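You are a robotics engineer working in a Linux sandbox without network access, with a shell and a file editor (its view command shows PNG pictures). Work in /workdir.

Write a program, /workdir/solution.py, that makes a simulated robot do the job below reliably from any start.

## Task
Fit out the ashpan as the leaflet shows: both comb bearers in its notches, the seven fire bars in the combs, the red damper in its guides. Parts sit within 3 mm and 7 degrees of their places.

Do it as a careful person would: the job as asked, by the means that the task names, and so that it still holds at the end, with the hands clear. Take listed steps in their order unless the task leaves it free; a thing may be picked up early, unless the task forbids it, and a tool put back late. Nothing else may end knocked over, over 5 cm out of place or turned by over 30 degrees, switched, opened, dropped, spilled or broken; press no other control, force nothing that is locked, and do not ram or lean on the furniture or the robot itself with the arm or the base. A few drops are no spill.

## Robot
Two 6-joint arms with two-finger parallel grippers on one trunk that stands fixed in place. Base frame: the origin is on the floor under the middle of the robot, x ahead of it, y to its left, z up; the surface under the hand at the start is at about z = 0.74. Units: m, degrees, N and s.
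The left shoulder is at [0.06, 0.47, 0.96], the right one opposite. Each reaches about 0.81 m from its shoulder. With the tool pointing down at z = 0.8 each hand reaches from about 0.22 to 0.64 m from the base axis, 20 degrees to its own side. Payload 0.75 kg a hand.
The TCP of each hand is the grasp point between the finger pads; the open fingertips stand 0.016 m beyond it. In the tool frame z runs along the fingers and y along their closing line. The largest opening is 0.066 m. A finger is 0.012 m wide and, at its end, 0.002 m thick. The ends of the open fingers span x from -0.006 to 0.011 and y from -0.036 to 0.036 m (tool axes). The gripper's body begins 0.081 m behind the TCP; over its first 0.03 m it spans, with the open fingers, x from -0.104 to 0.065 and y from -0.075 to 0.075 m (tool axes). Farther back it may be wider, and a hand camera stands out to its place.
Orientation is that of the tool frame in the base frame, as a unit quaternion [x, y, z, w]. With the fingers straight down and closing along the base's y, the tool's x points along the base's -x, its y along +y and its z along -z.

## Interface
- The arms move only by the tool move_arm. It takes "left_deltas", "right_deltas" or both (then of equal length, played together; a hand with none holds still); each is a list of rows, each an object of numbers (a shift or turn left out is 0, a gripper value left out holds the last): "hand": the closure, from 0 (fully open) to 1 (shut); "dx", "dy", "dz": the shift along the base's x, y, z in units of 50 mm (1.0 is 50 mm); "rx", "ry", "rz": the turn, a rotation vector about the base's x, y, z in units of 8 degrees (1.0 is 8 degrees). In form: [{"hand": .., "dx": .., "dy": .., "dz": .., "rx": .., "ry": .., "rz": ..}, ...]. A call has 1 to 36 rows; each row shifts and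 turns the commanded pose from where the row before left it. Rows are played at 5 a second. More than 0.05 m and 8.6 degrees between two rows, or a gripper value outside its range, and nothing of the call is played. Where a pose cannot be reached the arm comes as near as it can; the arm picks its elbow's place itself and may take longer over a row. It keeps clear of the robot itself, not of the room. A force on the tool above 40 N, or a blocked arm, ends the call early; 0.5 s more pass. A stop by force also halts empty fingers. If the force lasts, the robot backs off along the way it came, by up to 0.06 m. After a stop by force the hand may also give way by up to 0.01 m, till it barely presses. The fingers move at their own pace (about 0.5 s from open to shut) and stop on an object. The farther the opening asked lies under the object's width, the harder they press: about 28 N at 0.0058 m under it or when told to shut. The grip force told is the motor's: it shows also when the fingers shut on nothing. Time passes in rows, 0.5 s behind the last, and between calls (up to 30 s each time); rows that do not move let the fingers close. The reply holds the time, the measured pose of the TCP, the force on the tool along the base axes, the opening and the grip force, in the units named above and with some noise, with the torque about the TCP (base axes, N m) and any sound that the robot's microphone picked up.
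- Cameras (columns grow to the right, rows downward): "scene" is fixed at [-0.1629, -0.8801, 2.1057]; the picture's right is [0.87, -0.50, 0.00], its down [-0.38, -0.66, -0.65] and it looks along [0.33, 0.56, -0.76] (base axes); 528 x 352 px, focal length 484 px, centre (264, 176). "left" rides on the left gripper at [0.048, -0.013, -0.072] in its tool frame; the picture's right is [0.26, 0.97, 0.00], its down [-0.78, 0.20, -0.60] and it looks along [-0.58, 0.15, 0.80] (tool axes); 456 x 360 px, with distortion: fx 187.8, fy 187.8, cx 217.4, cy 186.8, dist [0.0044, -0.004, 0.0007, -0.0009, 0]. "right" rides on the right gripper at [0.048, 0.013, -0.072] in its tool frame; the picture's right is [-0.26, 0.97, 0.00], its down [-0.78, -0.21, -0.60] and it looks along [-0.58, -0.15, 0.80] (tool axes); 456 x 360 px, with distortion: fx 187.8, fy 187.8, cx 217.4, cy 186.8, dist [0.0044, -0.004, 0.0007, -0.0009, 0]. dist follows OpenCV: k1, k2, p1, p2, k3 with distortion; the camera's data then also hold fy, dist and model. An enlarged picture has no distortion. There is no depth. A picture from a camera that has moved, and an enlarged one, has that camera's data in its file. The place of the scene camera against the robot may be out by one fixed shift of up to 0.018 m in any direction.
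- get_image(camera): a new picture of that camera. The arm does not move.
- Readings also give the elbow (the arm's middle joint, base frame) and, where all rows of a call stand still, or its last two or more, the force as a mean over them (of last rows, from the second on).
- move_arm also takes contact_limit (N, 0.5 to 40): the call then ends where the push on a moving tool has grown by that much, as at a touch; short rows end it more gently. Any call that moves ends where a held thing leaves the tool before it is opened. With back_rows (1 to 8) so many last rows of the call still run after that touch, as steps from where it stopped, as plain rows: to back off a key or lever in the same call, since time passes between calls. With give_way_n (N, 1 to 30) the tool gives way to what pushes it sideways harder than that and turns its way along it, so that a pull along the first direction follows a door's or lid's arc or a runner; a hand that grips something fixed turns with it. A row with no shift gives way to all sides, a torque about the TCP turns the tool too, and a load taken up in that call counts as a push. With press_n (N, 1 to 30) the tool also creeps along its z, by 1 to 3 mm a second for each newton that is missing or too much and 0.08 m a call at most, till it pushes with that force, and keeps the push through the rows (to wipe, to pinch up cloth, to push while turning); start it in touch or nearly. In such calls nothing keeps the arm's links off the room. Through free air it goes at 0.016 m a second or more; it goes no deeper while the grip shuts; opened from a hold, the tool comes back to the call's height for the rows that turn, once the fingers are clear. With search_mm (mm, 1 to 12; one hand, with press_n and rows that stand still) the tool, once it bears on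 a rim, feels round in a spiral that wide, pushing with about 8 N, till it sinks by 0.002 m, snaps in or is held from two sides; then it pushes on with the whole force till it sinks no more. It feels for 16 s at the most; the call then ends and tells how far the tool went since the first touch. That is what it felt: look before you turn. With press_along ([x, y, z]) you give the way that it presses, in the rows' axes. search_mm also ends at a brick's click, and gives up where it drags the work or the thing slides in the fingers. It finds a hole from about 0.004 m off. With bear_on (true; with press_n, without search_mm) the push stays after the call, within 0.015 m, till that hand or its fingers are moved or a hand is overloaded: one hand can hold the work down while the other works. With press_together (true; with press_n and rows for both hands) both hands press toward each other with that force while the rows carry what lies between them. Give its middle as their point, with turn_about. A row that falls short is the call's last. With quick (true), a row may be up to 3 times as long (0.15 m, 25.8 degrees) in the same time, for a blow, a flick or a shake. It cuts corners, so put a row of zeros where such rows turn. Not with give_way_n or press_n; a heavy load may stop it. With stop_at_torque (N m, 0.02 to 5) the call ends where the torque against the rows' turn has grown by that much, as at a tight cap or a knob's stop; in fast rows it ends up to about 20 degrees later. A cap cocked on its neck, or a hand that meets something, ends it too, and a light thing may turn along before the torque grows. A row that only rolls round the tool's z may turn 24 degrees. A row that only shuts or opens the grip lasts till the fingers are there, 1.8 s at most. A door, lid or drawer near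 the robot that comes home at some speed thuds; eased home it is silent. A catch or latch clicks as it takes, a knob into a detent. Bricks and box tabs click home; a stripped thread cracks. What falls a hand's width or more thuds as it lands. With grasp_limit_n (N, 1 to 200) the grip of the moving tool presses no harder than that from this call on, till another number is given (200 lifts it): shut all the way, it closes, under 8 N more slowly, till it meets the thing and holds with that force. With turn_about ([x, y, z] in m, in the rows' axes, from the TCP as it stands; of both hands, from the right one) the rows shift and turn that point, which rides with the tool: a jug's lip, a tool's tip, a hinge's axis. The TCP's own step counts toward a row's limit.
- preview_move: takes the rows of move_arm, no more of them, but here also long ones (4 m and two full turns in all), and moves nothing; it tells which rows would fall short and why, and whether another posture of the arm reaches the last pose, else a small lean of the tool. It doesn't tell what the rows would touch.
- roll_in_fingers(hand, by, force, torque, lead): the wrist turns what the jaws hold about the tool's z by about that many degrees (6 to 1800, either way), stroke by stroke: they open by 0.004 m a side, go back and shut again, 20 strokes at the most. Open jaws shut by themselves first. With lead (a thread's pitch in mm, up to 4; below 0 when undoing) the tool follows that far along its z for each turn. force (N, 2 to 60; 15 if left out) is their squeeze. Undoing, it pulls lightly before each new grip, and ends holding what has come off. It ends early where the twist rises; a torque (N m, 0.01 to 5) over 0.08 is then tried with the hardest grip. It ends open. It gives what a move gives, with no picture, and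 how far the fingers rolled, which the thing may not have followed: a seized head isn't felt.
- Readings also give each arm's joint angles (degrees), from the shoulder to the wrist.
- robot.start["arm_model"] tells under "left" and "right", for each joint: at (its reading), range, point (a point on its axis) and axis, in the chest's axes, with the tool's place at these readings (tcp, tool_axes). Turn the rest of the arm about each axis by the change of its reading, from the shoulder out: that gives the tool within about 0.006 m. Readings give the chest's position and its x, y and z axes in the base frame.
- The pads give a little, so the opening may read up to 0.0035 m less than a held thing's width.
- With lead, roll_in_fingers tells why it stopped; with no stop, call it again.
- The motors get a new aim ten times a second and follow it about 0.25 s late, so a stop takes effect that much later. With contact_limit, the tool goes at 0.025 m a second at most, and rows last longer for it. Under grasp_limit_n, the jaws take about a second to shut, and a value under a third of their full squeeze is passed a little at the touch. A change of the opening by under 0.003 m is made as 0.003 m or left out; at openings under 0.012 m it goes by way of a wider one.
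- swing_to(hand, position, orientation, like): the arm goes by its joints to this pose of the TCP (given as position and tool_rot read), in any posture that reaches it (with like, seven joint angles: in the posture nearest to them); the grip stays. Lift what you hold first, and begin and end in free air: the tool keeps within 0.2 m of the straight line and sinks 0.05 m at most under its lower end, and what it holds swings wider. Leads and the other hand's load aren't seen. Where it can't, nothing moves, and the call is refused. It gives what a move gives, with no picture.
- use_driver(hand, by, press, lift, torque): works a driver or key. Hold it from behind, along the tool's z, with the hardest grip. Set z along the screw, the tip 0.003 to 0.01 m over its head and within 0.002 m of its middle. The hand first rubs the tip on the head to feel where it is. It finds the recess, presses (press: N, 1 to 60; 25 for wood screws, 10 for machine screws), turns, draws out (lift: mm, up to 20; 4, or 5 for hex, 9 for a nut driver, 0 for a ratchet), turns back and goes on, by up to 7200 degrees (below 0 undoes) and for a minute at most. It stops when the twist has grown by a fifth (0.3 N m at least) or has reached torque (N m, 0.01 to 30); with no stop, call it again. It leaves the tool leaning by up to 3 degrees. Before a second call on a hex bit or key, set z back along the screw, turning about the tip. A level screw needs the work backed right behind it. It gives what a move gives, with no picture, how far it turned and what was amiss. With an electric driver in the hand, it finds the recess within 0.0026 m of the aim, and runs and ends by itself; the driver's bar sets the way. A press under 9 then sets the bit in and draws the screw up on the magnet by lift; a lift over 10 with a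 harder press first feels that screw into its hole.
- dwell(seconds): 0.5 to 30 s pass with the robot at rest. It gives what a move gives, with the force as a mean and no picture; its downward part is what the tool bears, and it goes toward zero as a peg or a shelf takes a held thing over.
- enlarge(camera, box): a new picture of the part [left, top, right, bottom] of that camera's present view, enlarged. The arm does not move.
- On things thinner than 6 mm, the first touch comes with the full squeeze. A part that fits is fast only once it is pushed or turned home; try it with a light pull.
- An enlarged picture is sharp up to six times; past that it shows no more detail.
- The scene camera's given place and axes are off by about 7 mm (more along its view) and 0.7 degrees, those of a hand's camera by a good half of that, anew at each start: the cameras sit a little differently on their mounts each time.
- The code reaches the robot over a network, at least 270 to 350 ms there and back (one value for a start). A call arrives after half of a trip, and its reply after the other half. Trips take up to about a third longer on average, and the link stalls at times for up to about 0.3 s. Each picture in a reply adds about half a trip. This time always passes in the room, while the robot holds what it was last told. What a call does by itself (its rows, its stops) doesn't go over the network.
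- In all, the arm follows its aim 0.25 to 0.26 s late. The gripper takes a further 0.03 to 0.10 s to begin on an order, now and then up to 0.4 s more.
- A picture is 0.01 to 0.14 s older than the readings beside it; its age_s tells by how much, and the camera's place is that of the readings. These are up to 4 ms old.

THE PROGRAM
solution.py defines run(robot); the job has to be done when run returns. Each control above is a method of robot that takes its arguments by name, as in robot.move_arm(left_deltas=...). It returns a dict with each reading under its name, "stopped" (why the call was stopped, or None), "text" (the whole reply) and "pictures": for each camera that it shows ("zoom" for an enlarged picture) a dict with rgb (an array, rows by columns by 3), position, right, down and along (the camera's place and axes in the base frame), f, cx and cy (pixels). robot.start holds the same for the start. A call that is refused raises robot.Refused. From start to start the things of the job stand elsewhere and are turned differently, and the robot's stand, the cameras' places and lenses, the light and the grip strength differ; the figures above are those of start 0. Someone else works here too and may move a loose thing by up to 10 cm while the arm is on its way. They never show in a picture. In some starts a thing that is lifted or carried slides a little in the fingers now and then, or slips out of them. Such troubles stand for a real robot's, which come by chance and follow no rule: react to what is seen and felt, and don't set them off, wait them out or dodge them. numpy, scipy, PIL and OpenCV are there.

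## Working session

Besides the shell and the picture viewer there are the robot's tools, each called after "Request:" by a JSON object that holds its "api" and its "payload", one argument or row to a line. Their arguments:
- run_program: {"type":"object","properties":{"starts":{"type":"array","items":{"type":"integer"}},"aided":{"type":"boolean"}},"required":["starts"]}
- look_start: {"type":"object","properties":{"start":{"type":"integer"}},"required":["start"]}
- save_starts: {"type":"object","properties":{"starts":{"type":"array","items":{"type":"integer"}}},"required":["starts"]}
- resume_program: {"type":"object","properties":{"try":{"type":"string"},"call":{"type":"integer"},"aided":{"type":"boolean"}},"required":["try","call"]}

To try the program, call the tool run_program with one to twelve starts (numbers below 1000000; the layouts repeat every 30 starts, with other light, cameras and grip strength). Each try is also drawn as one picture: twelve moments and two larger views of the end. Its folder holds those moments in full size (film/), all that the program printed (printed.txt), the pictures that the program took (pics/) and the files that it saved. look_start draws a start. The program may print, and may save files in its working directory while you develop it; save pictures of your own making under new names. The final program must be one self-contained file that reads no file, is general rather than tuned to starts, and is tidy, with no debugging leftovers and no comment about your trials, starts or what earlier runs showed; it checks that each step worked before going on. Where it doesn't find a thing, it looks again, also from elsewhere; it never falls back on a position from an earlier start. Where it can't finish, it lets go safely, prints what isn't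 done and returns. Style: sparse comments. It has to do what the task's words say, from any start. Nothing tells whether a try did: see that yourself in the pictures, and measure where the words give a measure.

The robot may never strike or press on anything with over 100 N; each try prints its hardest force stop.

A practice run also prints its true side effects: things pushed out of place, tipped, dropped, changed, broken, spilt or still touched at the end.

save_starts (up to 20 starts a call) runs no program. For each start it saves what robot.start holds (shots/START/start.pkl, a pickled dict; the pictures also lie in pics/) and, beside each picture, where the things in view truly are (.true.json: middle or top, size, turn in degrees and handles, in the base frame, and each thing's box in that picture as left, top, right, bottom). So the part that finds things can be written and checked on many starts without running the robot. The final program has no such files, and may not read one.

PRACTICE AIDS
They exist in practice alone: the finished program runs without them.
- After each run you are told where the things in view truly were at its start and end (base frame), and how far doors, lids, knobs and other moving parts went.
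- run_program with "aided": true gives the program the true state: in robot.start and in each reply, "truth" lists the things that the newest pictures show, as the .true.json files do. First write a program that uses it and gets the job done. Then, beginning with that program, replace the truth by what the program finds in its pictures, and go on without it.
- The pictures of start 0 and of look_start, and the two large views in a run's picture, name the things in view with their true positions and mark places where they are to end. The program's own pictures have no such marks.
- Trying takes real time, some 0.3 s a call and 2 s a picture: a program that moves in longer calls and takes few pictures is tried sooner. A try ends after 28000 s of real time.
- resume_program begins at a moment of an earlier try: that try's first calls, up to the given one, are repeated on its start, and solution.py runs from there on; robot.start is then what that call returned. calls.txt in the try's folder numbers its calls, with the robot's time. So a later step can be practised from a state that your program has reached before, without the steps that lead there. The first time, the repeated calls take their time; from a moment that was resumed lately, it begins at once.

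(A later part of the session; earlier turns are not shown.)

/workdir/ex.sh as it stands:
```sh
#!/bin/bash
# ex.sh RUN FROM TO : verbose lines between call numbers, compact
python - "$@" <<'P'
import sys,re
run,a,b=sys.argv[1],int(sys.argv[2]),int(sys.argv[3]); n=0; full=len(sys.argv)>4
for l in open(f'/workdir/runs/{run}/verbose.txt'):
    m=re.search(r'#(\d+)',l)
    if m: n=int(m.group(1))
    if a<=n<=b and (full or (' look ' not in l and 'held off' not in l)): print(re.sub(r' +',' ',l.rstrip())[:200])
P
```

```bash
cd /workdir && ./ex.sh 025_start88 80 110 1 | cut -c1-200 | head -24; echo; ./ex.sh 025_start87 236 600 | grep -v " reach \| gap \|to seat\|watch" | cut -c1-170 | head -120
```

```text
 #80 look rz
 #82 look r
 #83 look rz
 adopt 1500 bar5 [437. 84. 764.] [0. 0. 1.]
 adopt 1500 bar6 [ 440. -221. 764.] [0. 0. 1.]
 adopt 1500 bar7 [ 522. -138. 754.] [ 0. 0. 10.]
 adopt 1500 bar8 [436. 150. 765.] [0. 0. 0.]
 adopt 1500 bea3 [ 441. -287. 775.] [0. 0. 0.]
 adopt 1500 bar9 [437. 183. 765.] [0. 0. 0.]
 adopt 1500 bar10 [483. 294. 756.] [ 0. 0. 176.]
 adopt 1500 bar11 [437. 216. 765.] [0. 0. 1.]
 adopt 1500 rac1 [ 441. -254. 754.] [0. 0. 1.]
 adopt 1500 rac2 [437. 151. 754.] [0. 0. 0.]
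 review bar5:0.85 bar6:0.80 bar7:0.79 bar8:0.84 bea3:0.62 bar9:0.81 bar10:0.81 bar11:0.80 rac1:0.54 rac2:0.40
 adopt 800 dam12 [ 441. -321. 780.] [ 1. -0. -179.]
 adopt 800 bea4 [ 452. -362. 752.] [ 0. 0. 180.]
 review dam12:0.49 bea4:0.46
 searched; missing [] cpu 95 mem 503
 stock pan0 [429. -20. 765.] [ -0. 0. -90.]
TAKE #83 bea4 right r0 o0 l15 t22 gap 21 [ 452. -365. 753.] [ 13. 0. 180.]
 #84 gap r 30.0 -> 30.1 0.1 t 159.4
 #86 look r rac1:0.64 bar6:0.94 bea3:0.71 dam12:0.55 bea4:0.42
!! #86 Looking again: a bearer is not where it was expected
BACK_OFF #86 left

 held [ 0.33 -0.1 0.63 0.04 -1.76 -0.14] doubt [1.4 0.19 0.77 1.99 0.72 0.18]
PASS_ON #240 left
SET_DOWN #240 left
 held [ 2.45 -0.07 1.84 0.9 -2.48 0.12] doubt [0.31 0.13 0.35 0.36 0.18 0.12]
!! #245 Looking again: a part has slipped from the fingers
BACK_OFF #245 left
BACK_OFF #245 right
 review pan0:0.88 rac1:0.62 rac2:0.62 bea3:0.63 bea4:0.54 bar5:0.84 bar6:0.79 bar7:0.80 bar9:0.82 bar10:0.82 bar11:0.86 dam12:0.69
 adopt 1500 bar8 [284. -39. 755.] [ 0. 0. 60.]
 review bar8:0.86
 searched; missing [] cpu 122 mem 492
 stock bar8 [284. -39. 755.] [ 0. -2. 60.]
 held [ 1.35 0.01 -1.11 0.15 -1.03 -0.09] doubt [1.27 0.17 0.78 1.89 0.73 0.15]
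PUT #277 fire bar 4 right
 held [ 1.37 0.01 -1.32 -0.56 -1.04 -0.16] doubt [0.27 0.12 0.27 0.4 0.15 0.11]
 held [ 1.33 0.02 -1.74 -0.87 -1.12 -0.2 ] doubt [0.23 0.11 0.22 0.32 0.16 0.11]
 held [ 1.32 0.05 -1.46 -1. -1.04 -0.21] doubt [0.24 0.11 0.22 0.3 0.16 0.11]
 SEATED fire bar 4 [-0.12 0.3 -0.21 0.38 0.06 0.31] doubt [0.19 0.17 0.21 0.33 0.18 0.15]
 held [-0.91 -0. 0.22 0.44 0.41 0.03] doubt [0.95 0.16 0.25 1.55 0.73 0.15]
PUT #302 fire bar 5 left
 held [-0.93 -0. -0.02 0.51 0.3 0.09] doubt [0.22 0.12 0.18 0.42 0.16 0.1 ]
 held [-0.75 -0.01 -0.1 0.75 0.34 0.08] doubt [0.21 0.11 0.17 0.49 0.17 0.1 ]
 held [-0.95 -0. 0.02 0.75 0.31 0.03] doubt [0.32 0.11 0.19 0.56 0.25 0.11]
 SEATED fire bar 5 [ 0.11 -0.22 -0.08 0.85 0.19 0.07] doubt [0.23 0.17 0.22 0.86 0.19 0.15]
!! #327 Looking again: a part has slipped from the fingers
BACK_OFF #327 left
BACK_OFF #327 right
 review pan0:0.81 rac1:0.58 rac2:nan bea3:0.71 bea4:0.62 bar5:0.90 bar6:0.82 bar7:0.81 bar8:0.83 bar10:0.92 bar11:0.73 dam12:nan
 adopt 1500 bar9 [397. 149. 764.] [ 0. 0. 180.]
 review bar9:0.89
 searched; missing [] cpu 139 mem 492
 stock rac1 [397. 148. 754.] [-0. -0. 0.] bar9 [397. 149. 764.] [ -0. -0. -180.] bar10 [397. 181. 764.] [ -0. 0. -180.]
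 held [ 1.26 -0.02 -0.26 -0.31 -0.78 0.07] doubt [1.13 0.18 0.81 1.81 0.73 0.16]
PUT #359 fire bar 6 left
 held [ 1.44 -0. 0.64 -1.57 -5.11 0.04] doubt [0.22 0.12 0.17 0.39 0.15 0.1 ]
 held [ 1.41 0.01 0.59 -1.42 -6.34 0.04] doubt [0.21 0.11 0.17 0.47 0.15 0.1 ]
 held [ 1.37 0.01 0.98 -1.15 -6.58 0.05] doubt [0.25 0.11 0.17 0.55 0.18 0.1 ]
 SEATED fire bar 6 [-0.35 -0.33 0.07 1.1 0.15 -0.1 ] doubt [0.22 0.16 0.22 0.85 0.19 0.14]
!! #383 Looking again: a part has slipped from the fingers
BACK_OFF #383 left
BACK_OFF #383 right
 review pan0:0.82 rac1:0.60 rac2:nan bea3:0.71 bea4:nan bar5:0.88 bar6:0.80 bar7:0.81 bar8:0.80 bar10:0.74 bar11:0.82 dam12:nan
 adopt 1500 bar9 [399. 148. 764.] [ 0. 0. -180.]
 review bar9:0.88
 searched; missing [] cpu 153 mem 492
 stock rac1 [397. 148. 754.] [-0. -0. 0.] bar9 [398. 148. 764.] [ -0. -0. -180.]
 held [ 1.16 -0.04 -0.38 -0.4 -0.69 0.12] doubt [1.13 0.18 0.81 1.7 0.73 0.15]
PUT #415 fire bar 7 left
 held [ 1.52 -0.08 0.69 -1.82 -5.36 0.04] doubt [0.22 0.12 0.17 0.38 0.15 0.1 ]
 held [ 1.46 -0.12 0.75 -1.83 -6.62 0.01] doubt [0.21 0.11 0.16 0.44 0.15 0.1 ]
 held [ 1.19 -0.06 0.81 -1.34 -7.21 0.01] doubt [0.24 0.11 0.16 0.53 0.18 0.1 ]
 SEATED fire bar 7 [-0.73 -0.18 0.05 0.47 0.06 -0.05] doubt [0.22 0.17 0.23 0.85 0.19 0.14]
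 held [-3.77 -0.17 -0.69 0.42 0.52 0.3 ] doubt [0.68 0.23 1.32 0.25 0.51 0.26]
PUT #442 damper right
!! #443 Looking again: a part has slipped from the fingers
BACK_OFF #443 right
BACK_OFF #443 left
 review pan0:0.87 rac1:nan rac2:0.53 bea3:nan bea4:nan bar5:0.96 bar6:0.93 bar7:0.97 bar8:nan bar9:nan bar10:nan bar11:nan
 adopt 1500 dam12 [ 418. -271. 763.] [-90. 0. -13.]
 review dam12:0.84
 searched; missing [] cpu 162 mem 492
 stock rac2 [ 398. -257. 754.] [ 0. -0. 0.] dam12 [ 417. -270. 760.] [-87. -10. -15.]
 held [ 0.79 0.05 -0. 0.52 0.7 -0.21] doubt [0.19 0.41 0.17 0.45 0.15 0.29]
PASS_ON #465 right
 held [ 0.73 -0.03 -0.14 0.65 0.69 -0.21] doubt [0.19 0.39 0.14 0.38 0.13 0.27]
 held [-0.38 -0.19 2.28 0.19 -1.63 -0.24] doubt [0.28 0.21 0.82 0.17 0.5 0.16]
PASS_ON #477 left
 held [-1.2 0.22 -0.69 -0.18 -1.69 -0.25] doubt [0.22 0.16 0.34 0.15 0.51 0.14]
 held [-2.47 -0.43 1.75 0.25 -0.22 -0.53] doubt [0.69 0.23 1.31 0.24 0.5 0.26]
PUT #490 damper right
 held [-2.22 -0.18 4.36 0.55 -2.17 -0.51] doubt [0.34 0.14 0.37 0.16 0.18 0.14]
 held [-2.3 -0.18 3.88 0.84 -1.82 -0.28] doubt [0.24 0.12 0.28 0.15 0.18 0.13]
 held [-2.56 -0.17 4.1 0.65 -1.96 -0.29] doubt [0.27 0.12 0.28 0.18 0.19 0.13]
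 held [-2.62 -0.14 4.6 0.77 -1.75 -0.22] doubt [0.28 0.11 0.27 0.17 0.19 0.13]
!! #505 Looking again: something is in the way of the damper
BACK_OFF #505 left
BACK_OFF #505 right
 review pan0:0.79 rac1:0.64 rac2:0.65 bea3:0.68 bea4:0.62 bar5:0.88 bar6:0.88 bar7:0.89 bar8:0.90 bar9:0.83 bar10:0.86 bar11:0.89 dam12:0.71
 searched; missing [] cpu 169 mem 492
 stock pan0 [496. -53. 765.] [ 0. -0. 83.] dam12 [ 503. -122. 891.] [-1. 22. 99.]
PASS_ON #527 right
SET_DOWN #527 right
 held [-1.01 -0.07 4.26 0.27 -1.8 -0.53] doubt [0.27 0.11 0.39 0.17 0.23 0.14]
 held [-1.28 -0.08 -0.33 -0.07 -0.24 -0.1 ] doubt [1.36 0.23 1.42 0.24 1.36 0.27]
PUT #545 damper right
 held [-1.02 -0.26 -1.36 0.1 -0.25 -0.22] doubt [0.36 0.15 0.46 0.16 0.19 0.14]
 held [-0.62 -0.3 -1.33 0.22 -0.11 -0.13] doubt [0.29 0.13 0.34 0.15 0.19 0.14]
 held [-0.71 -0.28 -0.63 0.43 -0.16 0.06] doubt [0.28 0.12 0.28 0.18 0.19 0.14]
 held [-0.97 -0.28 -0.69 0.21 -0.03 0.03] doubt [0.27 0.12 0.27 0.18 0.19 0.13]
 held [-1.03 -0.3 -0.89 0.28 -0.22 -0.01] doubt [0.27 0.12 0.27 0.17 0.18 0.13]
 held [-0.6 -0.26 -0.63 -0.16 0.12 0.26] doubt [0.22 0.12 0.25 0.18 0.19 0.14]
 held [-0.28 -0.21 -0.6 0.24 0.2 0.27] doubt [0.2 0.11 0.25 0.15 0.19 0.14]
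 held [-0.63 -0.16 -0.46 -0.03 0.1 0.23] doubt [0.22 0.12 0.26 0.18 0.2 0.14]
 held [-1.22 -0.18 -0.27 -0.06 -0.28 -0.07] doubt [0.32 0.11 0.31 0.19 0.28 0.16]
 SEATED damper [-0.56 0.36 0.23 -0.05 0.46 -0.71] doubt [0.24 0.19 0.26 0.22 0.29 0.21]
 review bea3:0.69 bea4:0.64 bar5:0.88 bar6:0.87 bar7:0.90 bar8:0.89 bar9:0.84 bar10:0.87 bar11:0.89 dam12:0.71
BACK_OFF #599 left
BACK_OFF #599 right
!! #600 All parts are in their places.
FINAL comb bearer 1 [ 0.86 0.94 0.46 1.56 -0.02 0.06]
FINAL comb bearer 2 [ 1.01 0.59 0.49 0.61 -0.03 -0.03]
FINAL fire bar 1 [-1.53 1.55 0.1 0.17 0.16 0.13]
FINAL fire bar 2 [ 1.03 -1.24 0.23 0.45 -0.07 0.01]
FINAL fire bar 3 [-0.06 -1.46 0.17 0.2 -0.1 0.06]
FINAL fire bar 4 [-0.43 1.27 0.18 -0.51 0.08 0.11]
FINAL fire bar 5 [ 0.46 -1.51 0.22 0.19 -0.11 0.07]
FINAL fire bar 6 [ 1.22 -1.41 0.02 0.4 -0.08 0.05]
FINAL fire bar 7 [-0.23 -0.92 0.11 -0.05 -0.09 -0.02]
FINAL damper [-0.78 0.04 -0.27 -0.07 0.11 -0.3 ]
cpu 178 mem 492
```

```bash
cd /workdir; ls; wc -l lib/*.py; cat mk.sh
```

```text
an1.py
an2.py
an3.py
an4.py
an5.py
an6.py
an7.py
ba2.pkl
cal1.pkl
cal1.py
cal2.py
cases.py
chk1.py
dev_ba.py
dev_ba2.py
dev_ba3.py
dev_cad.py
dev_hooks.py
dev_rect.py
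dev_truth.py
devlog.py
ex.sh
fing1.py
fing2.py
hand_ov.py
layouts.py
lib
merge.py
mk.sh
mkstates.py
mktruth.py
mont.py
old020
old021_lib
old022_lib
old023_lib
old024_lib
old_j_job.py
ov.py
pics
plot.py
replay.py
runs
shots
sol.py
solution.py
src
st
start0
state.py
t_25.py
t_col.py
t_cover.py
t_ekf.py
t_far.py
t_find.py
t_find2.py
t_find3.py
t_gauge.py
t_map.py
t_near.py
t_pan.py
t_plan.py
t_put.py
t_re.py
t_ref.py
t_ref2.py
t_ref3.py
t_ref4.py
t_s11.py
t_self.py
t_shift.py
t_table.py
t_views.py
t_why.py
t_why62.py
tools_layouts.py
v
verbose.txt
x_first.py
x_second.py
x_servo.py
x_servo2.py
x_servo3.py
x_servo4.py
x_stock.py
x_survey.py
x_zoom.py
   221 lib/a_geom.py
   252 lib/b_belief.py
   179 lib/c_arm.py
   138 lib/d_rig.py
    74 lib/e_route.py
   217 lib/f_find.py
   285 lib/g_plan.py
   193 lib/h_scout.py
   365 lib/j_job.py
  1924 total
#!/bin/bash
# mk.sh [extra files] : builds sol.py (library only) and solution.py
cd /workdir; cat lib/[a-z]_*.py > sol.py; cat sol.py "$@" > solution.py
```

```bash
cd /workdir; cat lib/g_plan.py
```

```text
# ---------------------------------------------------------------- grips and seats

# A face to take a thing by: its roll about the long axis, where the pads bear (y, z), how much deeper the
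# fingertips go, the width, and the offsets from the middle.
Face = collections.namedtuple('Face', 'roll bearing depth width offsets cost swivel', defaults=(0, 0))
FACES = {'bar': [Face(0, (0, 0), 9, 12, (0, 15, 28)), Face(180, (0, -15), 3, 9, (0, 14))]
         + [Face(roll, (0, -13.7), 3.3, 27, (0, 7)) for roll in (82, -82)],
         'bearer': [Face(0, (0, -8), 8, 8, (0, 10.5, 21, 31.5)), Face(0, (0, -5.5), 5.5, 8, (10.5, 31.5), 1),
                    Face(180, (0, -17), 7, 8, (0, 21))] + [Face(roll, (0, -12.5), 3, 25, (10.5,)) for roll in (90, -90)],
         'damper': [Face(0, (0, -6), 6, 3, (0, 8)), Face(0, (0, -31), 7, 3, (36,), 1)]
         + [Face(roll, (0, -46), 1, 44, (32,)) for roll in (90, -90)],
         'pan': [Face(0, (89.6, 46), 6, 2.8, (0, 12, 24, 36), 0, swivel) for swivel in (0, 180)]
         + [Face(0, (79.6, 46), 6, 2.8, (0, 12, 24, 36, 48), 0, swivel) for swivel in (90, -90)]}
EASY_OFFSET = {'bar': 9, 'bearer': 20, 'damper': 25, 'pan': 100}
HOVER = 0.06


class Grip:
    """A pose of the tool on a thing. Begun with a tilt, it rolls the thing into line as the fingers shut."""

    def __init__(self, kind, face, offset, lean, yaw, tilt=0):
        self.recipe = kind, face, offset, lean, yaw
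        self.roll, self.width = face.roll * DEG, (face.width + 2 * face.depth * np.sin(abs(tilt) * DEG)) * MM
        self.pinch = (pose(turn=(0, 0, face.swivel * DEG)) @ pose(np.r_[0, face.bearing] * MM, (self.roll, 0, 0))
                      @ pose(turn=(0, 0, yaw)) @ pose((-offset * MM, 0, 0), (tilt * DEG, 0, 0)))
        sunk = face.depth - 4.9 * np.sin(abs(lean) * DEG) * (0.4 if face.roll == 0 else 1)
        self.local = self.pinch @ pose(np.array([-np.tan(lean * DEG), 0, -1]) * sunk * MM) @ facing(0, lean * DEG) @ pose(-TIP)
        self.cost = (offset / EASY_OFFSET[kind]) ** 2 + ((lean - 20) / 35) ** 2 + max(0, abs(lean) - 30) / 12 + face.cost

    def tilted(self, tilt):
        return Grip(*self.recipe, tilt)

    def moved(self, local):
        grip = copy.copy(self)
        grip.local = local
        return grip

    def outward(self, part_pose):
        return part_pose[:3, :3] @ self.pinch[:3, 2]

    def tool(self, part_pose, height=0):
        """Tool pose on a part, or that far out from the gripped face."""
        return pose(self.outward(part_pose) * height) @ part_pose @ self.local


GRIPS = {kind: [Grip(kind, face, offset, lean, yaw) for face in faces for offset in sorted({*face.offsets, *np.negative(face.offsets)})
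                for yaw in (0, np.pi) for lean in (-40, -28, -15, 0, 15, 28, 40)] for kind, faces in FACES.items()}
# Ways to come down on a part: cost, tilt, spare opening and the clearance needed (mm).
APPROACHES = [(cost + abs(tilt) / 7, tilt, spare, need) for tilt in (0, 11, -11, 22, -22, 32, -32)
              for cost, spare, need in ((0, 12, 3), (1, 7, 1.5), (4, 5, 0.5))]


class Seat:
    """A part's place in the pan, and the stops (aside, up) on the way in."""
    STOPS = {'bearer': [(0, 13)], 'bar': [(0, 12)], 'damper': [(-3, 43), (0.8, 43), (0, 30)]}

    def __init__(self, pan, kind, name, place, yaw):
        self.pan, self.kind, self.name = pan, kind, name
        self.locals = [pose(np.array(place) * MM, (0, 0, yaw + flip)) for flip in (0, np.pi)]
        self.stops = [pose((0, aside * MM, up * MM)) for aside, up in self.STOPS[kind]]
        self.hover = pose((0, 0, 0.08 if kind == 'damper' else 0.05))

    def holds(self, part, height=3 * MM):
        """Whether both ends of the part are in this place, or less than the height above it."""
        ends = part.shape.middle + np.outer((-0.75, 0.75), part.shape.high * (1, 0, 0))
        return part.kind == self.kind and any(
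            T[2, 2] > np.cos(10 * DEG) and (np.linalg.norm((apply(T, ends) - ends) / (3.5 * MM, 3 * MM, height), axis=1) < 1).all()
            for T in np.linalg.inv(self.pan.pose() @ np.array(self.locals)) @ part.pose())


def leaflet_order(pan):
    return ([Seat(pan, 'bearer', f'comb bearer {i + 1}', (0, y, 54.5), 0) for i, y in enumerate((-65, 65))]
            + [Seat(pan, 'bar', f'fire bar {i + 1}', (21 * (i - 3), 0, 61.8), np.pi / 2) for i in range(7)]
            + [Seat(pan, 'damper', 'damper', (0, -93.3, 71.8), 0)])


def strain(arm, *poses):
    """Cost of holding the tool at these poses; infinite where the arm can't."""
    worst = 0
    for T in poses:
        q = arm.solve(T)
        if not arm.allows(q, 2 * DEG):
            return np.inf
        worst = max(worst, 2 * np.exp(-arm.slack(q) / (8 * DEG)).sum() + (q[3] / 1.2) ** 2)
    return worst


def hands_apart(first, second):
    if np.linalg.norm((first.pinch - second.pinch)[:3, 3]) < 0.025:
        return False
    return all(clearance(hand_solids(first.tool(np.eye(4), a), first.width + 0.012),
                         hand_solids(second.tool(np.eye(4), b), second.width + 0.012), 0.02) > 0.009
               for a, b in ((0, 0), (0, 0.03), (0.03, 0)))


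class Planner:
    """Chooses arms and grips that take a part to a seat, through hand-overs if need be."""

    def __init__(self, rig, pan):
        self.rig, self.pan, self.pan_home = rig, pan, None
        self.variety = self.caution = 0

    def picks(self, part, T=None, dearest=np.inf):
        T = part.pose() if T is None else T
        costs = {(arm, grip): strain(arm, grip.tool(T), grip.tool(T, HOVER)) + grip.cost + self.variety * RANDOM.random()
                 for arm in self.rig.arms for grip in GRIPS[part.kind] if grip.cost < dearest and grip.outward(T)[2] > 0.55}
        return {key: cost for key, cost in costs.items() if cost < np.inf}

    def put(self, arm, grip, seat):
        """The cost of seating a part that the arm holds by this grip, and the better way round for it."""
        pan, options = self.pan.pose(), [(np.inf, None)]
        for local in seat.locals if grip.roll == 0 else ():
            cost = strain(arm, grip.tool(pan @ local), grip.tool(pan @ seat.hover @ local))
            if cost < np.inf:
                hand = hand_solids(grip.tool(pan @ local), grip.width + 6 * MM)
                around = [thing.solid() for thing in self.rig.known() if thing.parent is None]
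                if self.rig.open_room(hand) > 5 * MM and clearance(hand, around, 3 * MM) > 2 * MM:
                    options.append((cost, local))
        return min(options, key=lambda option: option[0])

    def puts(self, seat):
        costs = {(arm, grip): self.put(arm, grip, seat)[0] for arm in self.rig.arms for grip in GRIPS[seat.kind]}
        return {key: cost for key, cost in costs.items() if cost < np.inf}

    def rank(self, parts, seats):
        """The parts, led by the one for the first seat with which all seats are filled with the least trouble."""
        picks, puts = [self.picks(part) for part in parts], [self.puts(seat) for seat in seats]
        cost = np.array([[min([15] + [pick[key] + put[key] for key in pick if key in put]) for pick in picks] for put in puts])
        cost[0] -= 100
        best = parts[linear_sum_assignment(cost)[1][0]]
        return sorted(parts, key=lambda part: part is not best)

    def gets_down(self, arm, grip, part, T, spare=12, need=3):
        """Whether the open hand gets to its grip on the part, were that at T."""
        poses = [grip.tool(T, height) for height in (0, 0.012, 0.024, 0.036, HOVER)]
        return strain(arm, *poses) < np.inf and all(
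            self.rig.clear(arm, U, grip.width + spare * MM, part, (need + self.caution) * MM) for U in poses)

    def onward(self, part, puts):
        """A test of whether an arm's grip leads on to one of the puts; without puts, to the table."""
        @functools.cache
        def test(arm, grip):
            return ((arm, grip) in (puts or {}) or self.depot(arm, grip, part, puts) is not None
                    or puts and self.relay(arm, grip, part.kind, puts))
        return test

    def pick(self, part, puts):
        """Arm, grip and opening for taking a part, or None."""
        if any(self.rig.apart(part, raised(part.pose(), height * MM), 0) < -2 * MM for height in (9, 18, 30)):
            return None
        onward = self.onward(part, puts)
        options = [(cost + (puts or {}).get(key, 8) + way[0], key, way[1:]) for key, cost in self.picks(part).items()
                   for way in APPROACHES if key[1].roll == 0 or way[1] == 0]
        for _, (arm, grip), (tilt, spare, need) in sorted(options, key=lambda option: option[0]):
            tilted = grip.tilted(tilt)
            if self.gets_down(arm, tilted, part, part.pose(), spare, need) and onward(arm, grip):
                return arm, tilted, tilted.width + spare * MM
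        return None

    def depot(self, arm, grip, part, puts=None):
        """A bare patch of the table for a held part; given puts, one where it stands and can be taken by one of them."""
        if puts is not None and (grip.roll != 0 or part.kind == 'damper'):
            return None
        level, options = pose(turn=(-grip.roll, 0, 0)), []
        height = TABLE - apply(level, part.shape.cloud)[:, 2].min()
        takers = sorted(puts, key=lambda key: puts[key] + key[1].cost)[:8] if puts is not None else [(arm, grip)]
        for x, y, yaw in itertools.product((0.26, 0.285, 0.31, 0.35, 0.42, 0.49), np.arange(-0.2, 0.4, 0.04), np.arange(12) * 30 * DEG):
            T = pose((x, y, height), (0, 0, yaw)) @ level
            cost = strain(arm, grip.tool(T))
            if cost < np.inf and self.rig.on_table(part.shape, T) and self.rig.apart(part, T, 0.03) > 0.025:
                options += [(cost + strain(a, g.tool(T)) + g.cost + abs(y), T, a, g) for a, g in takers]
        for cost, T, taker, second in sorted(options, key=lambda option: option[0]):
            if cost < np.inf and self.gets_down(arm, grip, part, T, 12, 6) and self.gets_down(taker, second, part, T, 12, 6):
                return T
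        return None

    def relay(self, giver, first, kind, puts, twice=True):
        """Where to hand the part over and the taker's grip, from which it is seated or once more handed over."""
        taker = self.rig.other(giver)
        grips = [grip for grip in GRIPS[kind] if (taker, grip) in puts or twice and first.roll != 0 and grip.roll == 0]
        for second in sorted(grips, key=lambda grip: grip.cost + puts.get((taker, grip), 10)):
            meeting = self.meeting(giver, first, second) if hands_apart(first, second) else None
            if meeting is not None and ((taker, second) in puts or self.relay(taker, second, kind, puts, False)):
                return meeting, second
        return None

    def meeting(self, giver, first, second):
        """A pose of the part in the air at which both arms can have their grips on it."""
        taker, options = self.rig.other(giver), []
        for x, yaw in itertools.product((0.34, 0.4), np.arange(12) * 30 * DEG):
            T = pose((x, 0, TABLE + 0.19), (0, 0, yaw)) @ pose(turn=(-(first.roll + second.roll) / 2, 0, 0))
            options.append((strain(giver, first.tool(T), first.tool(T, HOVER))
                            + strain(taker, second.tool(T), second.tool(T, HOVER)), T))
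        for cost, T in sorted(options, key=lambda option: option[0]):
            if cost < np.inf:
                one, two = (arm.solids(arm.solve(grip.tool(T)), grip.width) for arm, grip in ((giver, first), (taker, second)))
                if clearance(one[4:], two[4:], 0.03) > 0.025 and self.rig.open_room(one[:5] + two[:5]) > 0.02:
                    return T
        return None

    # ------------------------------------------------------------ sliding things

    def trouble(self, T, seats):
        """The cost of the hardest of these seats, were the pan at T."""
        return max(min([20] + [strain(arm, grip.tool(T @ seat.locals[0]), grip.tool(T @ seat.hover @ seat.locals[0])) + grip.cost
                               for arm in self.rig.arms for grip in GRIPS[seat.kind] if grip.roll == 0 and grip.cost < 3])
                   for seat in seats)

    def pull(self, seats):
        """Arm, grip and goal for sliding the pan, by a little, to where these seats are in reach; None if it should stay."""
        rig, now = self.rig, self.pan.pose()
        trouble, options = self.trouble(now, seats), []
        if trouble < (5 if self.pan_home is None else 10):
            return None
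        if self.pan_home is None:
            self.pan_home = now
        for x, y, yaw in itertools.product((-15, -30, -37, -43), (-24, -12, 0, 12, 24), range(-24, 25, 6)):
            T = pose(self.pan_home[:3, 3] + (x * MM, y * MM, 0), (0, 0, yaw * DEG)) @ pose(-self.pan_home[:3, 3]) @ self.pan_home
            step = step_between(now, T)
            room = min(rig.apart(self.pan, part_way(now, step, t), 8 * MM) for t in (0.4, 0.7, 1))
            if np.hypot(x, y) < 45 and room > 2 * MM:
                cost = self.trouble(T, seats[:3] + seats[3:][-2:]) + abs(yaw) / 40 - room / (5 * MM)
                options.append((cost, T, step))
        for _, T, step in sorted(options, key=lambda option: option[0])[:8]:
            if self.trouble(T, seats) < trouble - 1.5:
                # A sliding pan turns about its middle as if its friction lay on a ring of this radius.
                line = np.r_[step[:2], 0], 0.065 ** 2 * step[5]
                grips = [(cost + abs(np.cross(apply(now, grip.pinch[:3, 3]) - now[:3, 3], line[0])[2] - line[1])
                          / np.linalg.norm(line[0]) / (8 * MM) + (grip.pinch[:3, 3] @ now[:3, :3].T @ line[0] < 0) * 5, arm, grip)
                         for (arm, grip), cost in self.picks(self.pan).items()]
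                for _, arm, grip in sorted(grips, key=lambda option: option[0])[:40]:
                    if self.gets_down(arm, grip, self.pan, now) and self.gets_down(arm, grip, self.pan, T):
                        return arm, grip, T
        return None

    def drags(self, part):
        """The shifts along which a part can be slid, shortest first."""
        rig, T, shifts = self.rig, part.pose(), []
        least = rig.apart(part, raised(T, 2 * MM), 0) - 1.5 * MM
        for angle in np.arctan2(T[1, 0], T[0, 0]) + np.r_[-3, 3, 177, 183, 0:360:30] * DEG:
            for shift in np.arange(1, 19)[:, None] * 8 * MM * (np.cos(angle), np.sin(angle), 0):
                U = pose(shift) @ T
                if (rig.apart(part, raised(U, 2 * MM), 0) < least or rig.open_room([(part.shape, raised(U, 0.01))]) < 0
                        or not rig.on_table(part.shape, U) and shift[:2] @ (1, 2) < 0):
                    break
                shifts.append(shift)
        return sorted(shifts, key=lambda shift: np.linalg.norm(shift) + 0.01 * self.variety * RANDOM.random())

    def rescue(self, part, puts):
        """For a part that no grip gets at: arm, pose of the shut fingertips on it and the shift that frees it, or None."""
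        shifts, onward = self.drags(part), self.onward(part, puts)
        for shift in shifts:
            U = pose(shift) @ part.pose()
            picks = self.picks(part, U, 9)
            if any(self.gets_down(*key, part, U) and onward(*key) for key in sorted(picks, key=picks.get)[:50]):
                # Fingertips slip a little on a bar's smooth side, so they go further where there is room.
                longer = [s for s in shifts if unit(s) @ unit(shift) > 0.9999 and np.linalg.norm(s - shift) < 0.025]
                shift = max(longer, key=np.linalg.norm) if part.kind == 'bar' else shift
                touch = self.touch(part, shift)
                if touch:
                    return *touch, shift
        for shift in RANDOM.permutation(shifts)[:12]:
            touch = self.touch(part, shift)
            if touch:
                return *touch, shift
        return None

    def touch(self, part, shift):
        """The arm and the tool's pose with which to press on a part so that it follows the shift."""
        rig, T, options = self.rig, part.pose(), []
        for offset in np.arange(-3, 4) * 0.02:
            above = apply(T, part.shape.middle + (offset, 0, 0)) + (0, 0, 0.1)
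            drop = part.shape.cast(apply(invert(T), above), -T[2:3, :3])[0]
            arm_of_force = offset * T[:3, 0]
            cost = (np.linalg.norm(np.cross(arm_of_force, unit(shift))) - 0.3 * arm_of_force @ unit(shift)) / 0.01 + (offset / 0.04) ** 2
            for arm, yaw, lean in itertools.product(rig.arms, range(0, 360, 30), (-30, -15, 0, 15, 30)) if drop < 1 else ():
                U = pose(above - (0, 0, drop - 4.9 * MM * np.sin(abs(lean) * DEG))) @ facing(yaw * DEG, lean * DEG) @ pose(-TIP)
                options.append((cost + (lean / 20) ** 2 + strain(arm, U, raised(U, HOVER), pose(shift) @ U), arm, U))
        stops = [pose((0, 0, 0.02))] + [pose(t * shift) for t in np.linspace(0, 1, int(np.linalg.norm(shift) / 0.012) + 2)]
        for need, (cost, arm, U) in itertools.product((5, 2), sorted(options, key=lambda option: option[0])[:200]):
            if cost < np.inf and all(rig.clear(arm, stop @ U, 0, part, need * MM) for stop in stops):
                return arm, invert(T) @ U
        return None
```

```bash
cd /workdir; cat lib/j_job.py
```

```text
# ---------------------------------------------------------------- handling parts

class Handler:
    """The steps of taking and placing a part; each is checked, and a failed check is a Setback."""

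    def __init__(self, rig, scout, planner):
        self.rig, self.scout, self.planner, self.pan = rig, scout, planner, scout.pan

    def confirm(self, pictures, thing, looseness):
        """Make sure that the pictures bear out a thing, if need be by letting it lie further off."""
        if support(pictures, thing, 40) < ENOUGH[thing.kind]:
            thing.loosen(looseness)
            for picture in pictures:
                self.rig.study(picture, [thing])
            if support(pictures, thing, 40) < ENOUGH[thing.kind]:
                raise Setback(f'a {thing.kind} is not where it was expected')

    def approach(self, arm, thing, T, gap):
        """Take the open hand to a pose above a thing, and measure the thing from there."""
        if not self.rig.holder(thing):
            self.scout.park(self.rig.other(arm))
        self.rig.set_gap(arm, max(gap, 0.03))
        self.rig.go(arm, arm.solve(T))
        free = np.ones(6) if thing.kind not in FIXTURES else np.array([1, 1, 0, 0, 0, 1])
        thing.loosen(spread((1.5, 1.5, 0.3), (1, 0.3, 1)) * free)
        self.confirm([self.scout.look(arm)], thing, spread((4, 4, 2), (6, 2, 3)) * free)

    def shut_on(self, arm, part, grip, gap):
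        rig = self.rig
        self.approach(arm, part, grip.tool(part.pose(), HOVER), gap)
        if gap < 0.03:
            rig.set_gap(arm, gap)
        tight = not rig.holder(part) and not rig.clear(arm, grip.tool(part.pose(), 0.02), gap, part, 6 * MM)
        for height in (0.04, 0.02, 0) if tight else (0.02, 0):
            for _ in range(3):
                goal = grip.tool(part.pose(), height)
                rig.reach(arm, goal, free=height > 0)
                miss = step_between(goal, arm.tool.pose())[:3]
                if miss @ grip.outward(part.pose()) > 5 * MM:
                    self.planner.caution = min(self.planner.caution + 1.5, 4.5)
                    raise Setback(f'the fingers do not get down beside a {part.kind}')
                if abs(miss @ goal[:3, 1]) < 1.2 * MM and np.linalg.norm(miss) < (4 if height else 2) * MM:
                    break
        rig.set_gap(arm, 0)
        if not max(grip.tilted(0).width - 4 * MM, MM) < arm.gap < grip.width + 2.5 * MM:
            raise Setback(f'the fingers did not shut on a {part.kind}')
        self.planner.caution = 0

    def pull_pan(self, arm, grip, goal):
        rig, pan = self.rig, self.pan
        self.shut_on(arm, pan, grip, grip.width + 0.012)
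        moved = rig.slide(arm, arm.tool.pose(), goal @ invert(pan.pose()) @ arm.tool.pose())
        pan.reset(None, upright(moved @ pan.pose(), TABLE), spread((4, 4, 0.3), (0.1, 0.1, 4)))
        rig.set_gap(arm, grip.width + 0.012)
        rig.reach(arm, raised(arm.tool.pose(), HOVER), pace=0.02)

    def drag(self, arm, part, touch, shift):
        """Slide a part under the shut fingertips; the soft arm presses by being sent a little too low."""
        rig = self.rig
        self.approach(arm, part, raised(part.pose() @ touch, HOVER), 0)
        rig.set_gap(arm, 0)
        rig.reach(arm, raised(part.pose() @ touch, 0.01))
        for depth in (3, 5, 7, 9):
            pressed = raised(part.pose() @ touch, -depth * MM)
            rig.reach(arm, pressed, pace=0.006, free=False)
            if arm.force[2] > 14:
                break
        rig.slide(arm, pressed, pose(shift) @ pressed)
        part.reset(None, pose(shift) @ part.pose(), spread(3, (6, 2, 4)))
        rig.reach(arm, raised(arm.tool.pose(), HOVER))

    def take(self, arm, part, grip, gap):
        rig, giver, straight = self.rig, self.rig.holder(part), grip.tilted(0)
        self.shut_on(arm, part, grip, gap)
        off = step_between(invert(grip.local), invert(arm.tool.pose()) @ part.pose())
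        part.reset(arm.tool, pose(off[:3] * (1, 0, 1)) @ invert(straight.local), spread((1, 0.4, 1), (2, 2, 0.7)))
        arm.held, arm.grip = part, straight
        if giver:
            self.let_go(giver, arm.tool)
        else:
            rig.reach(arm, raised(arm.tool.pose(), HOVER))
        self.check_load(arm)
        if not giver and np.linalg.norm(step_between(arm.grip.local, straight.local)[3:]) > 30 * DEG:
            rig.reach(arm, raised(arm.tool.pose(), 2 * MM - HOVER), free=False)
            part.local = invert(straight.local)
            self.let_go(arm, None)
            raise Setback(f'a {part.kind} swung down in the fingers')

    def let_go(self, arm, parent):
        part, arm.held = arm.held, None
        part.attach(parent)
        self.rig.set_gap(arm, max(arm.gap + 6 * MM, 12.5 * MM))
        self.rig.reach(arm, pose(arm.grip.outward(part.pose()) * HOVER) @ arm.tool.pose(), pace=0.02)

    def both_views(self, arm, watcher, part):
        return ([self.scout.look(watcher, part.middle())] if watcher else []) + [self.scout.look(arm)]

    def check_load(self, arm, watcher=None):
        """Measure how the part lies in the fingers, since it may slide or swing there."""
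        part = arm.held
        part.loosen(spread((1.2, 0.1, 1.5), (0.5, 2, 0.2)), adjoint(arm.grip.pinch))
        pictures = self.both_views(arm, watcher, part)
        if any(support([picture], part, 60) < ENOUGH[part.kind] for picture in pictures):
            self.find_swing(arm, pictures)
        self.confirm(pictures, part, spread((4, 1, 4), (4, 5, 2)))
        arm.grip = arm.grip.moved(invert(part.local))
        return pictures

    def find_swing(self, arm, pictures):
        """Try the held part at all angles about the line through the pads, and keep the best."""
        part, pinch, options = arm.held, arm.grip.pinch, []
        before = part.local
        part.loosen(spread((2, 0.2, 2), (1.5, 3, 0.5)), adjoint(pinch))
        for angle in np.arange(-12, 13) * 6 * DEG:
            part.local = before @ pinch @ pose(turn=(0, angle, 0)) @ invert(pinch)
            for picture in pictures:
                self.rig.study(picture, [part], trial=True)
            values, counts = np.array([picture.support.get(part, (0, 0)) for picture in pictures]).T
            options.append(((values - 0.4) @ counts ** 0.5 - 2 * abs(angle), part.local))
        part.local = max(options, key=lambda option: option[0])[1]
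        for picture in pictures:
            self.rig.study(picture, [part])

    def pass_on(self, giver, seat):
        """Get the part into a better grip: by way of the table where it stands there, else from hand to hand."""
        rig, part, puts = self.rig, giver.held, self.planner.puts(seat)
        depot = self.planner.depot(giver, giver.grip, part, puts)
        relay = self.planner.relay(giver, giver.grip, part.kind, puts) if depot is None else None
        if relay is None:
            return self.set_down(giver, depot)
        meeting, grip = relay
        self.scout.park(rig.other(giver))
        rig.go(giver, giver.solve(meeting @ invert(part.local)))
        self.check_load(giver)
        self.take(rig.other(giver), part, grip, grip.width + 0.012)

    def lower(self, arm, T, free):
        """Bring the held part to a pose, straight."""
        goal = T @ invert(arm.held.local)
        if not arm.allows(arm.solve(goal), -5 * DEG) or self.rig.open_room([(PALM, goal)]) < 0:
            raise Setback(f'the {arm.held.kind} has shifted too far in the fingers')
        self.rig.reach(arm, goal, free=free)
        if arm.tool.pose()[2, 3] > goal[2, 3] + 9 * MM:
            raise Setback(f'something is in the way of the {arm.held.kind}')

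    def hover(self, arm, above, T):
        """Hold the part above the pose T, with the other hand's camera on it where that can be."""
        rig, part = self.rig, arm.held
        self.scout.park(rig.other(arm))
        rig.go(arm, arm.solve(above @ invert(part.local)))
        return self.scout.watch(rig.other(arm), T, part.shape)

    def put(self, arm, seat, local):
        part = arm.held
        watcher = self.hover(arm, self.pan.pose() @ seat.hover @ local, self.pan.pose() @ seat.stops[0] @ local)
        self.pan.loosen(spread((1, 1, 0), (0, 0, 0.5)))
        self.confirm(self.check_load(arm, watcher), self.pan, spread((5, 5, 0), (0, 0, 3)))
        for stop in seat.stops:
            for _ in range(4):
                self.lower(arm, self.pan.pose() @ stop @ local, stop is seat.stops[0])
                self.check_load(arm, watcher)
                miss = step_between(self.pan.pose() @ stop @ local, part.pose())
                if (np.abs(miss[:3] @ part.pose()[:3, :3]) < np.array([1.8, 1.2, 2.5]) * MM).all() and (np.abs(miss[3:]) < 2.5 * DEG).all():
                    break
        for _ in range(3):
            self.lower(arm, raised(self.pan.pose() @ local, MM), False)
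            self.check_load(arm, watcher)
            if seat.holds(part, 5 * MM):
                break
        else:
            raise Setback(f'{seat.name} does not go down into its place')
        self.let_go(arm, self.pan)
        part.reset(self.pan, local, spread((1.2, 0.7, 1), (3, 1, 1)))
        self.rig.set_gap(arm, 0.04)
        self.confirm(self.both_views(arm, watcher, part), part, spread(4, (6, 3, 3)))
        if not seat.holds(part):
            raise Setback(f'{seat.name} does not sit right')

    def set_down(self, arm, T=None):
        """Stand the held part on the table, at T if that is given."""
        T = self.planner.depot(arm, arm.grip, arm.held) if T is None else T
        if T is None:
            return self.lay_down(arm)
        self.check_load(arm, self.hover(arm, raised(T, HOVER), raised(T, HOVER)))
        for height in (0.012, 0):
            self.lower(arm, raised(T, height), height > 0)
        self.let_go(arm, None)

    def lay_down(self, arm):
        """Lower the hand to a bare patch and let go; a part that hangs askew is turned back as its low end touches."""
        rig, grip = self.rig, arm.grip.tilted(0)
        T = self.planner.depot(arm, grip, arm.held)
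        if T is None:
            raise Setback(f'there is no room to lay a {arm.held.kind} down')
        self.scout.park(rig.other(arm))
        rig.go(arm, arm.solve(grip.tool(T, 2 * HOVER)))
        with contextlib.suppress(Setback):
            rig.reach(arm, grip.tool(T, 2 * MM), free=False)
        if arm.held:
            arm.held.local = invert(grip.local)
            self.let_go(arm, None)

    def back_off(self, arm):
        """After a setback: note a lost part, and draw the hand out of the work."""
        rig = self.rig
        if arm.lost_load():
            arm.held.attach(None)
            arm.held.known, arm.held = False, None
        if rig.room(arm, arm.joints.q) < 0.015:
            if arm.held is None and arm.gap < 0.05:
                rig.set_gap(arm, max(arm.gap + 5 * MM, 12.5 * MM))
            way = np.array([0, 0, 1]) if arm.held else unit(np.array([0, 0, 0.5]) - arm.tool.pose()[:3, 2])
            rig.reach(arm, pose(way * HOVER) @ arm.tool.pose(), free=False)


# ---------------------------------------------------------------- the job

class Job:
    MOST_SETBACKS, MOST_IN_A_ROW = 25, 8

    def __init__(self, robot):
        self.rig = Rig(robot)
        self.scout = Scout(self.rig)
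        self.planner = Planner(self.rig, self.scout.pan)
        self.handler = Handler(self.rig, self.scout, self.planner)
        self.spot, self.surveys = None, 0

    def seated(self, part):
        return not self.rig.holder(part) and any(seat.holds(part) for seat in self.scout.seats)

    def open_seats(self):
        parts = [part for part in self.rig.known() if not self.rig.holder(part)]
        return [seat for seat in self.scout.seats if not any(map(seat.holds, parts))]

    def survey(self):
        self.surveys += 1
        return self.scout.survey((0, 25, -25)[(self.surveys - 1) % 3])

    def take_stock(self):
        """Find everything at the start; after a setback, find again what may have moved."""
        rig, scout = self.rig, self.scout
        for arm in sorted(rig.arms, key=lambda arm: not arm.lost_load()):
            if arm.lost_load():
                self.spot = arm.held.middle()
            self.handler.back_off(arm)
        if self.spot is None:
            pictures, self.spot = scout.calibrate(self.survey()), scout.pan.middle()
        else:
            near = [t for t in rig.known() if np.linalg.norm((t.middle() - self.spot)[:2]) < 0.12 and not rig.holder(t)]
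            for thing in near:
                thing.loosen(spread((1.5, 1.5, 0), (0, 0, 0.7)) if thing.kind in FIXTURES else spread(1, (2, 0.7, 0.7)))
            pictures = scout.circle(np.r_[self.spot[:2], TABLE + 0.03], 0.25)
            for thing in near:
                if thing.kind not in FIXTURES and not self.seated(thing):
                    thing.known = support(pictures, thing, 200) > ENOUGH[thing.kind] + 0.25
            scout.review(pictures, rig.known())
        scout.search(pictures, (1500, 800, 800, 600))
        if scout.missing():
            pictures = pictures[-30:] + self.survey()
            scout.review(pictures, rig.known())
            scout.search(pictures, (1500, 800, 400, 300, 300))

    def strays(self):
        """Parts that lie loose in or on the pan."""
        return [part for part in self.rig.known() if part.kind not in FIXTURES and self.scout.in_pan(part)
                and not self.seated(part) and not self.rig.holder(part)]

    def fetch(self, seat):
        """Take a part for the seat, or a stray one off the pan; if none can be gripped, slide one clear."""
        parts, puts = self.strays(), self.planner.puts(seat)
        if not puts:
            raise Setback(f'no hand reaches the place of {seat.name}')
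        if not parts:
            parts = [part for part in self.rig.known() if part.kind == seat.kind and not self.seated(part)]
            if not parts:
                self.spot = next((t.middle() for t in self.scout.missing(seat.kind) if t.pose()[2, 3] > 0.5), self.spot)
                raise Setback(f'no {seat.kind} is in sight')
            parts = self.planner.rank(parts, [s for s in self.open_seats() if s.kind == seat.kind])
        for part in parts:
            self.spot, plan = part.middle(), self.planner.pick(part, puts if part.kind == seat.kind else None)
            if plan:
                return self.handler.take(plan[0], part, *plan[1:])
        for part in parts:
            self.spot, plan = part.middle(), self.planner.rescue(part, puts if part.kind == seat.kind else None)
            if plan:
                self.handler.drag(plan[0], part, *plan[1:])
                self.spot = part.middle()
                return self.take_stock()
        raise Setback(f'no grip takes a {seat.kind} to its seat')

    def draw_in(self):
        """Slide the pan a little nearer where some of its seats are out of reach."""
        for _ in range(2):
            if not self.scout.pan.known:
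                raise Setback('the ashpan is not in sight')
            plan = self.open_seats() and not any(arm.held for arm in self.rig.arms) and self.planner.pull(self.open_seats())
            if not plan:
                return
            self.spot = self.scout.pan.middle()
            self.handler.pull_pan(*plan)
            self.take_stock()

    def fit(self, seat):
        for _ in range(8):
            arm = next((arm for arm in self.rig.arms if arm.held), None)
            if arm is None:
                self.fetch(seat)
            elif arm.held.kind != seat.kind or self.strays():
                self.handler.set_down(arm)
            else:
                local = self.planner.put(arm, arm.grip, seat)[1]
                if local is not None:
                    self.spot = self.scout.pan.middle()
                    return self.handler.put(arm, seat, local)
                self.handler.pass_on(arm, seat)
        raise Setback(f'no hand can seat {seat.name}')

    def inspect(self):
        scout = self.scout
        parts = [part for part in self.rig.known() if self.seated(part)]
        for part in parts:
            part.loosen(spread(1, (1.5, 0.5, 0.5)))
        scout.review(scout.circle(scout.pan.middle(), 0.25), parts)
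        if self.open_seats():
            raise Setback(f'{self.open_seats()[0].name} is not in its place')

    def work(self):
        in_a_row = 0
        for _ in range(self.MOST_SETBACKS):
            try:
                self.take_stock()
                self.draw_in()
                while self.open_seats():
                    self.fit(self.open_seats()[0])
                    in_a_row = self.planner.variety = 0
                return self.inspect()
            except (Setback, self.rig.robot.Refused) as setback:
                print('Looking again:', setback)
                in_a_row += 1
                self.planner.variety = in_a_row - 1
                if in_a_row == self.MOST_IN_A_ROW:
                    return

    def finish(self):
        """Let go of whatever is held, take the hands away and tell what is left undone."""
        for arm in self.rig.arms:
            try:
                self.handler.back_off(arm)
                if arm.held:
                    self.handler.lay_down(arm)
                self.scout.park(arm)
            except (Setback, self.rig.robot.Refused) as setback:
                print(f'The {arm.side} hand stays where it is:', setback)
        left = [seat.name for seat in self.open_seats()]
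        print('Not done: ' + ', '.join(left) if left else 'All parts are in their places.')


def run(robot):
    job = Job(robot)
    try:
        job.work()
    finally:
        job.finish()
```

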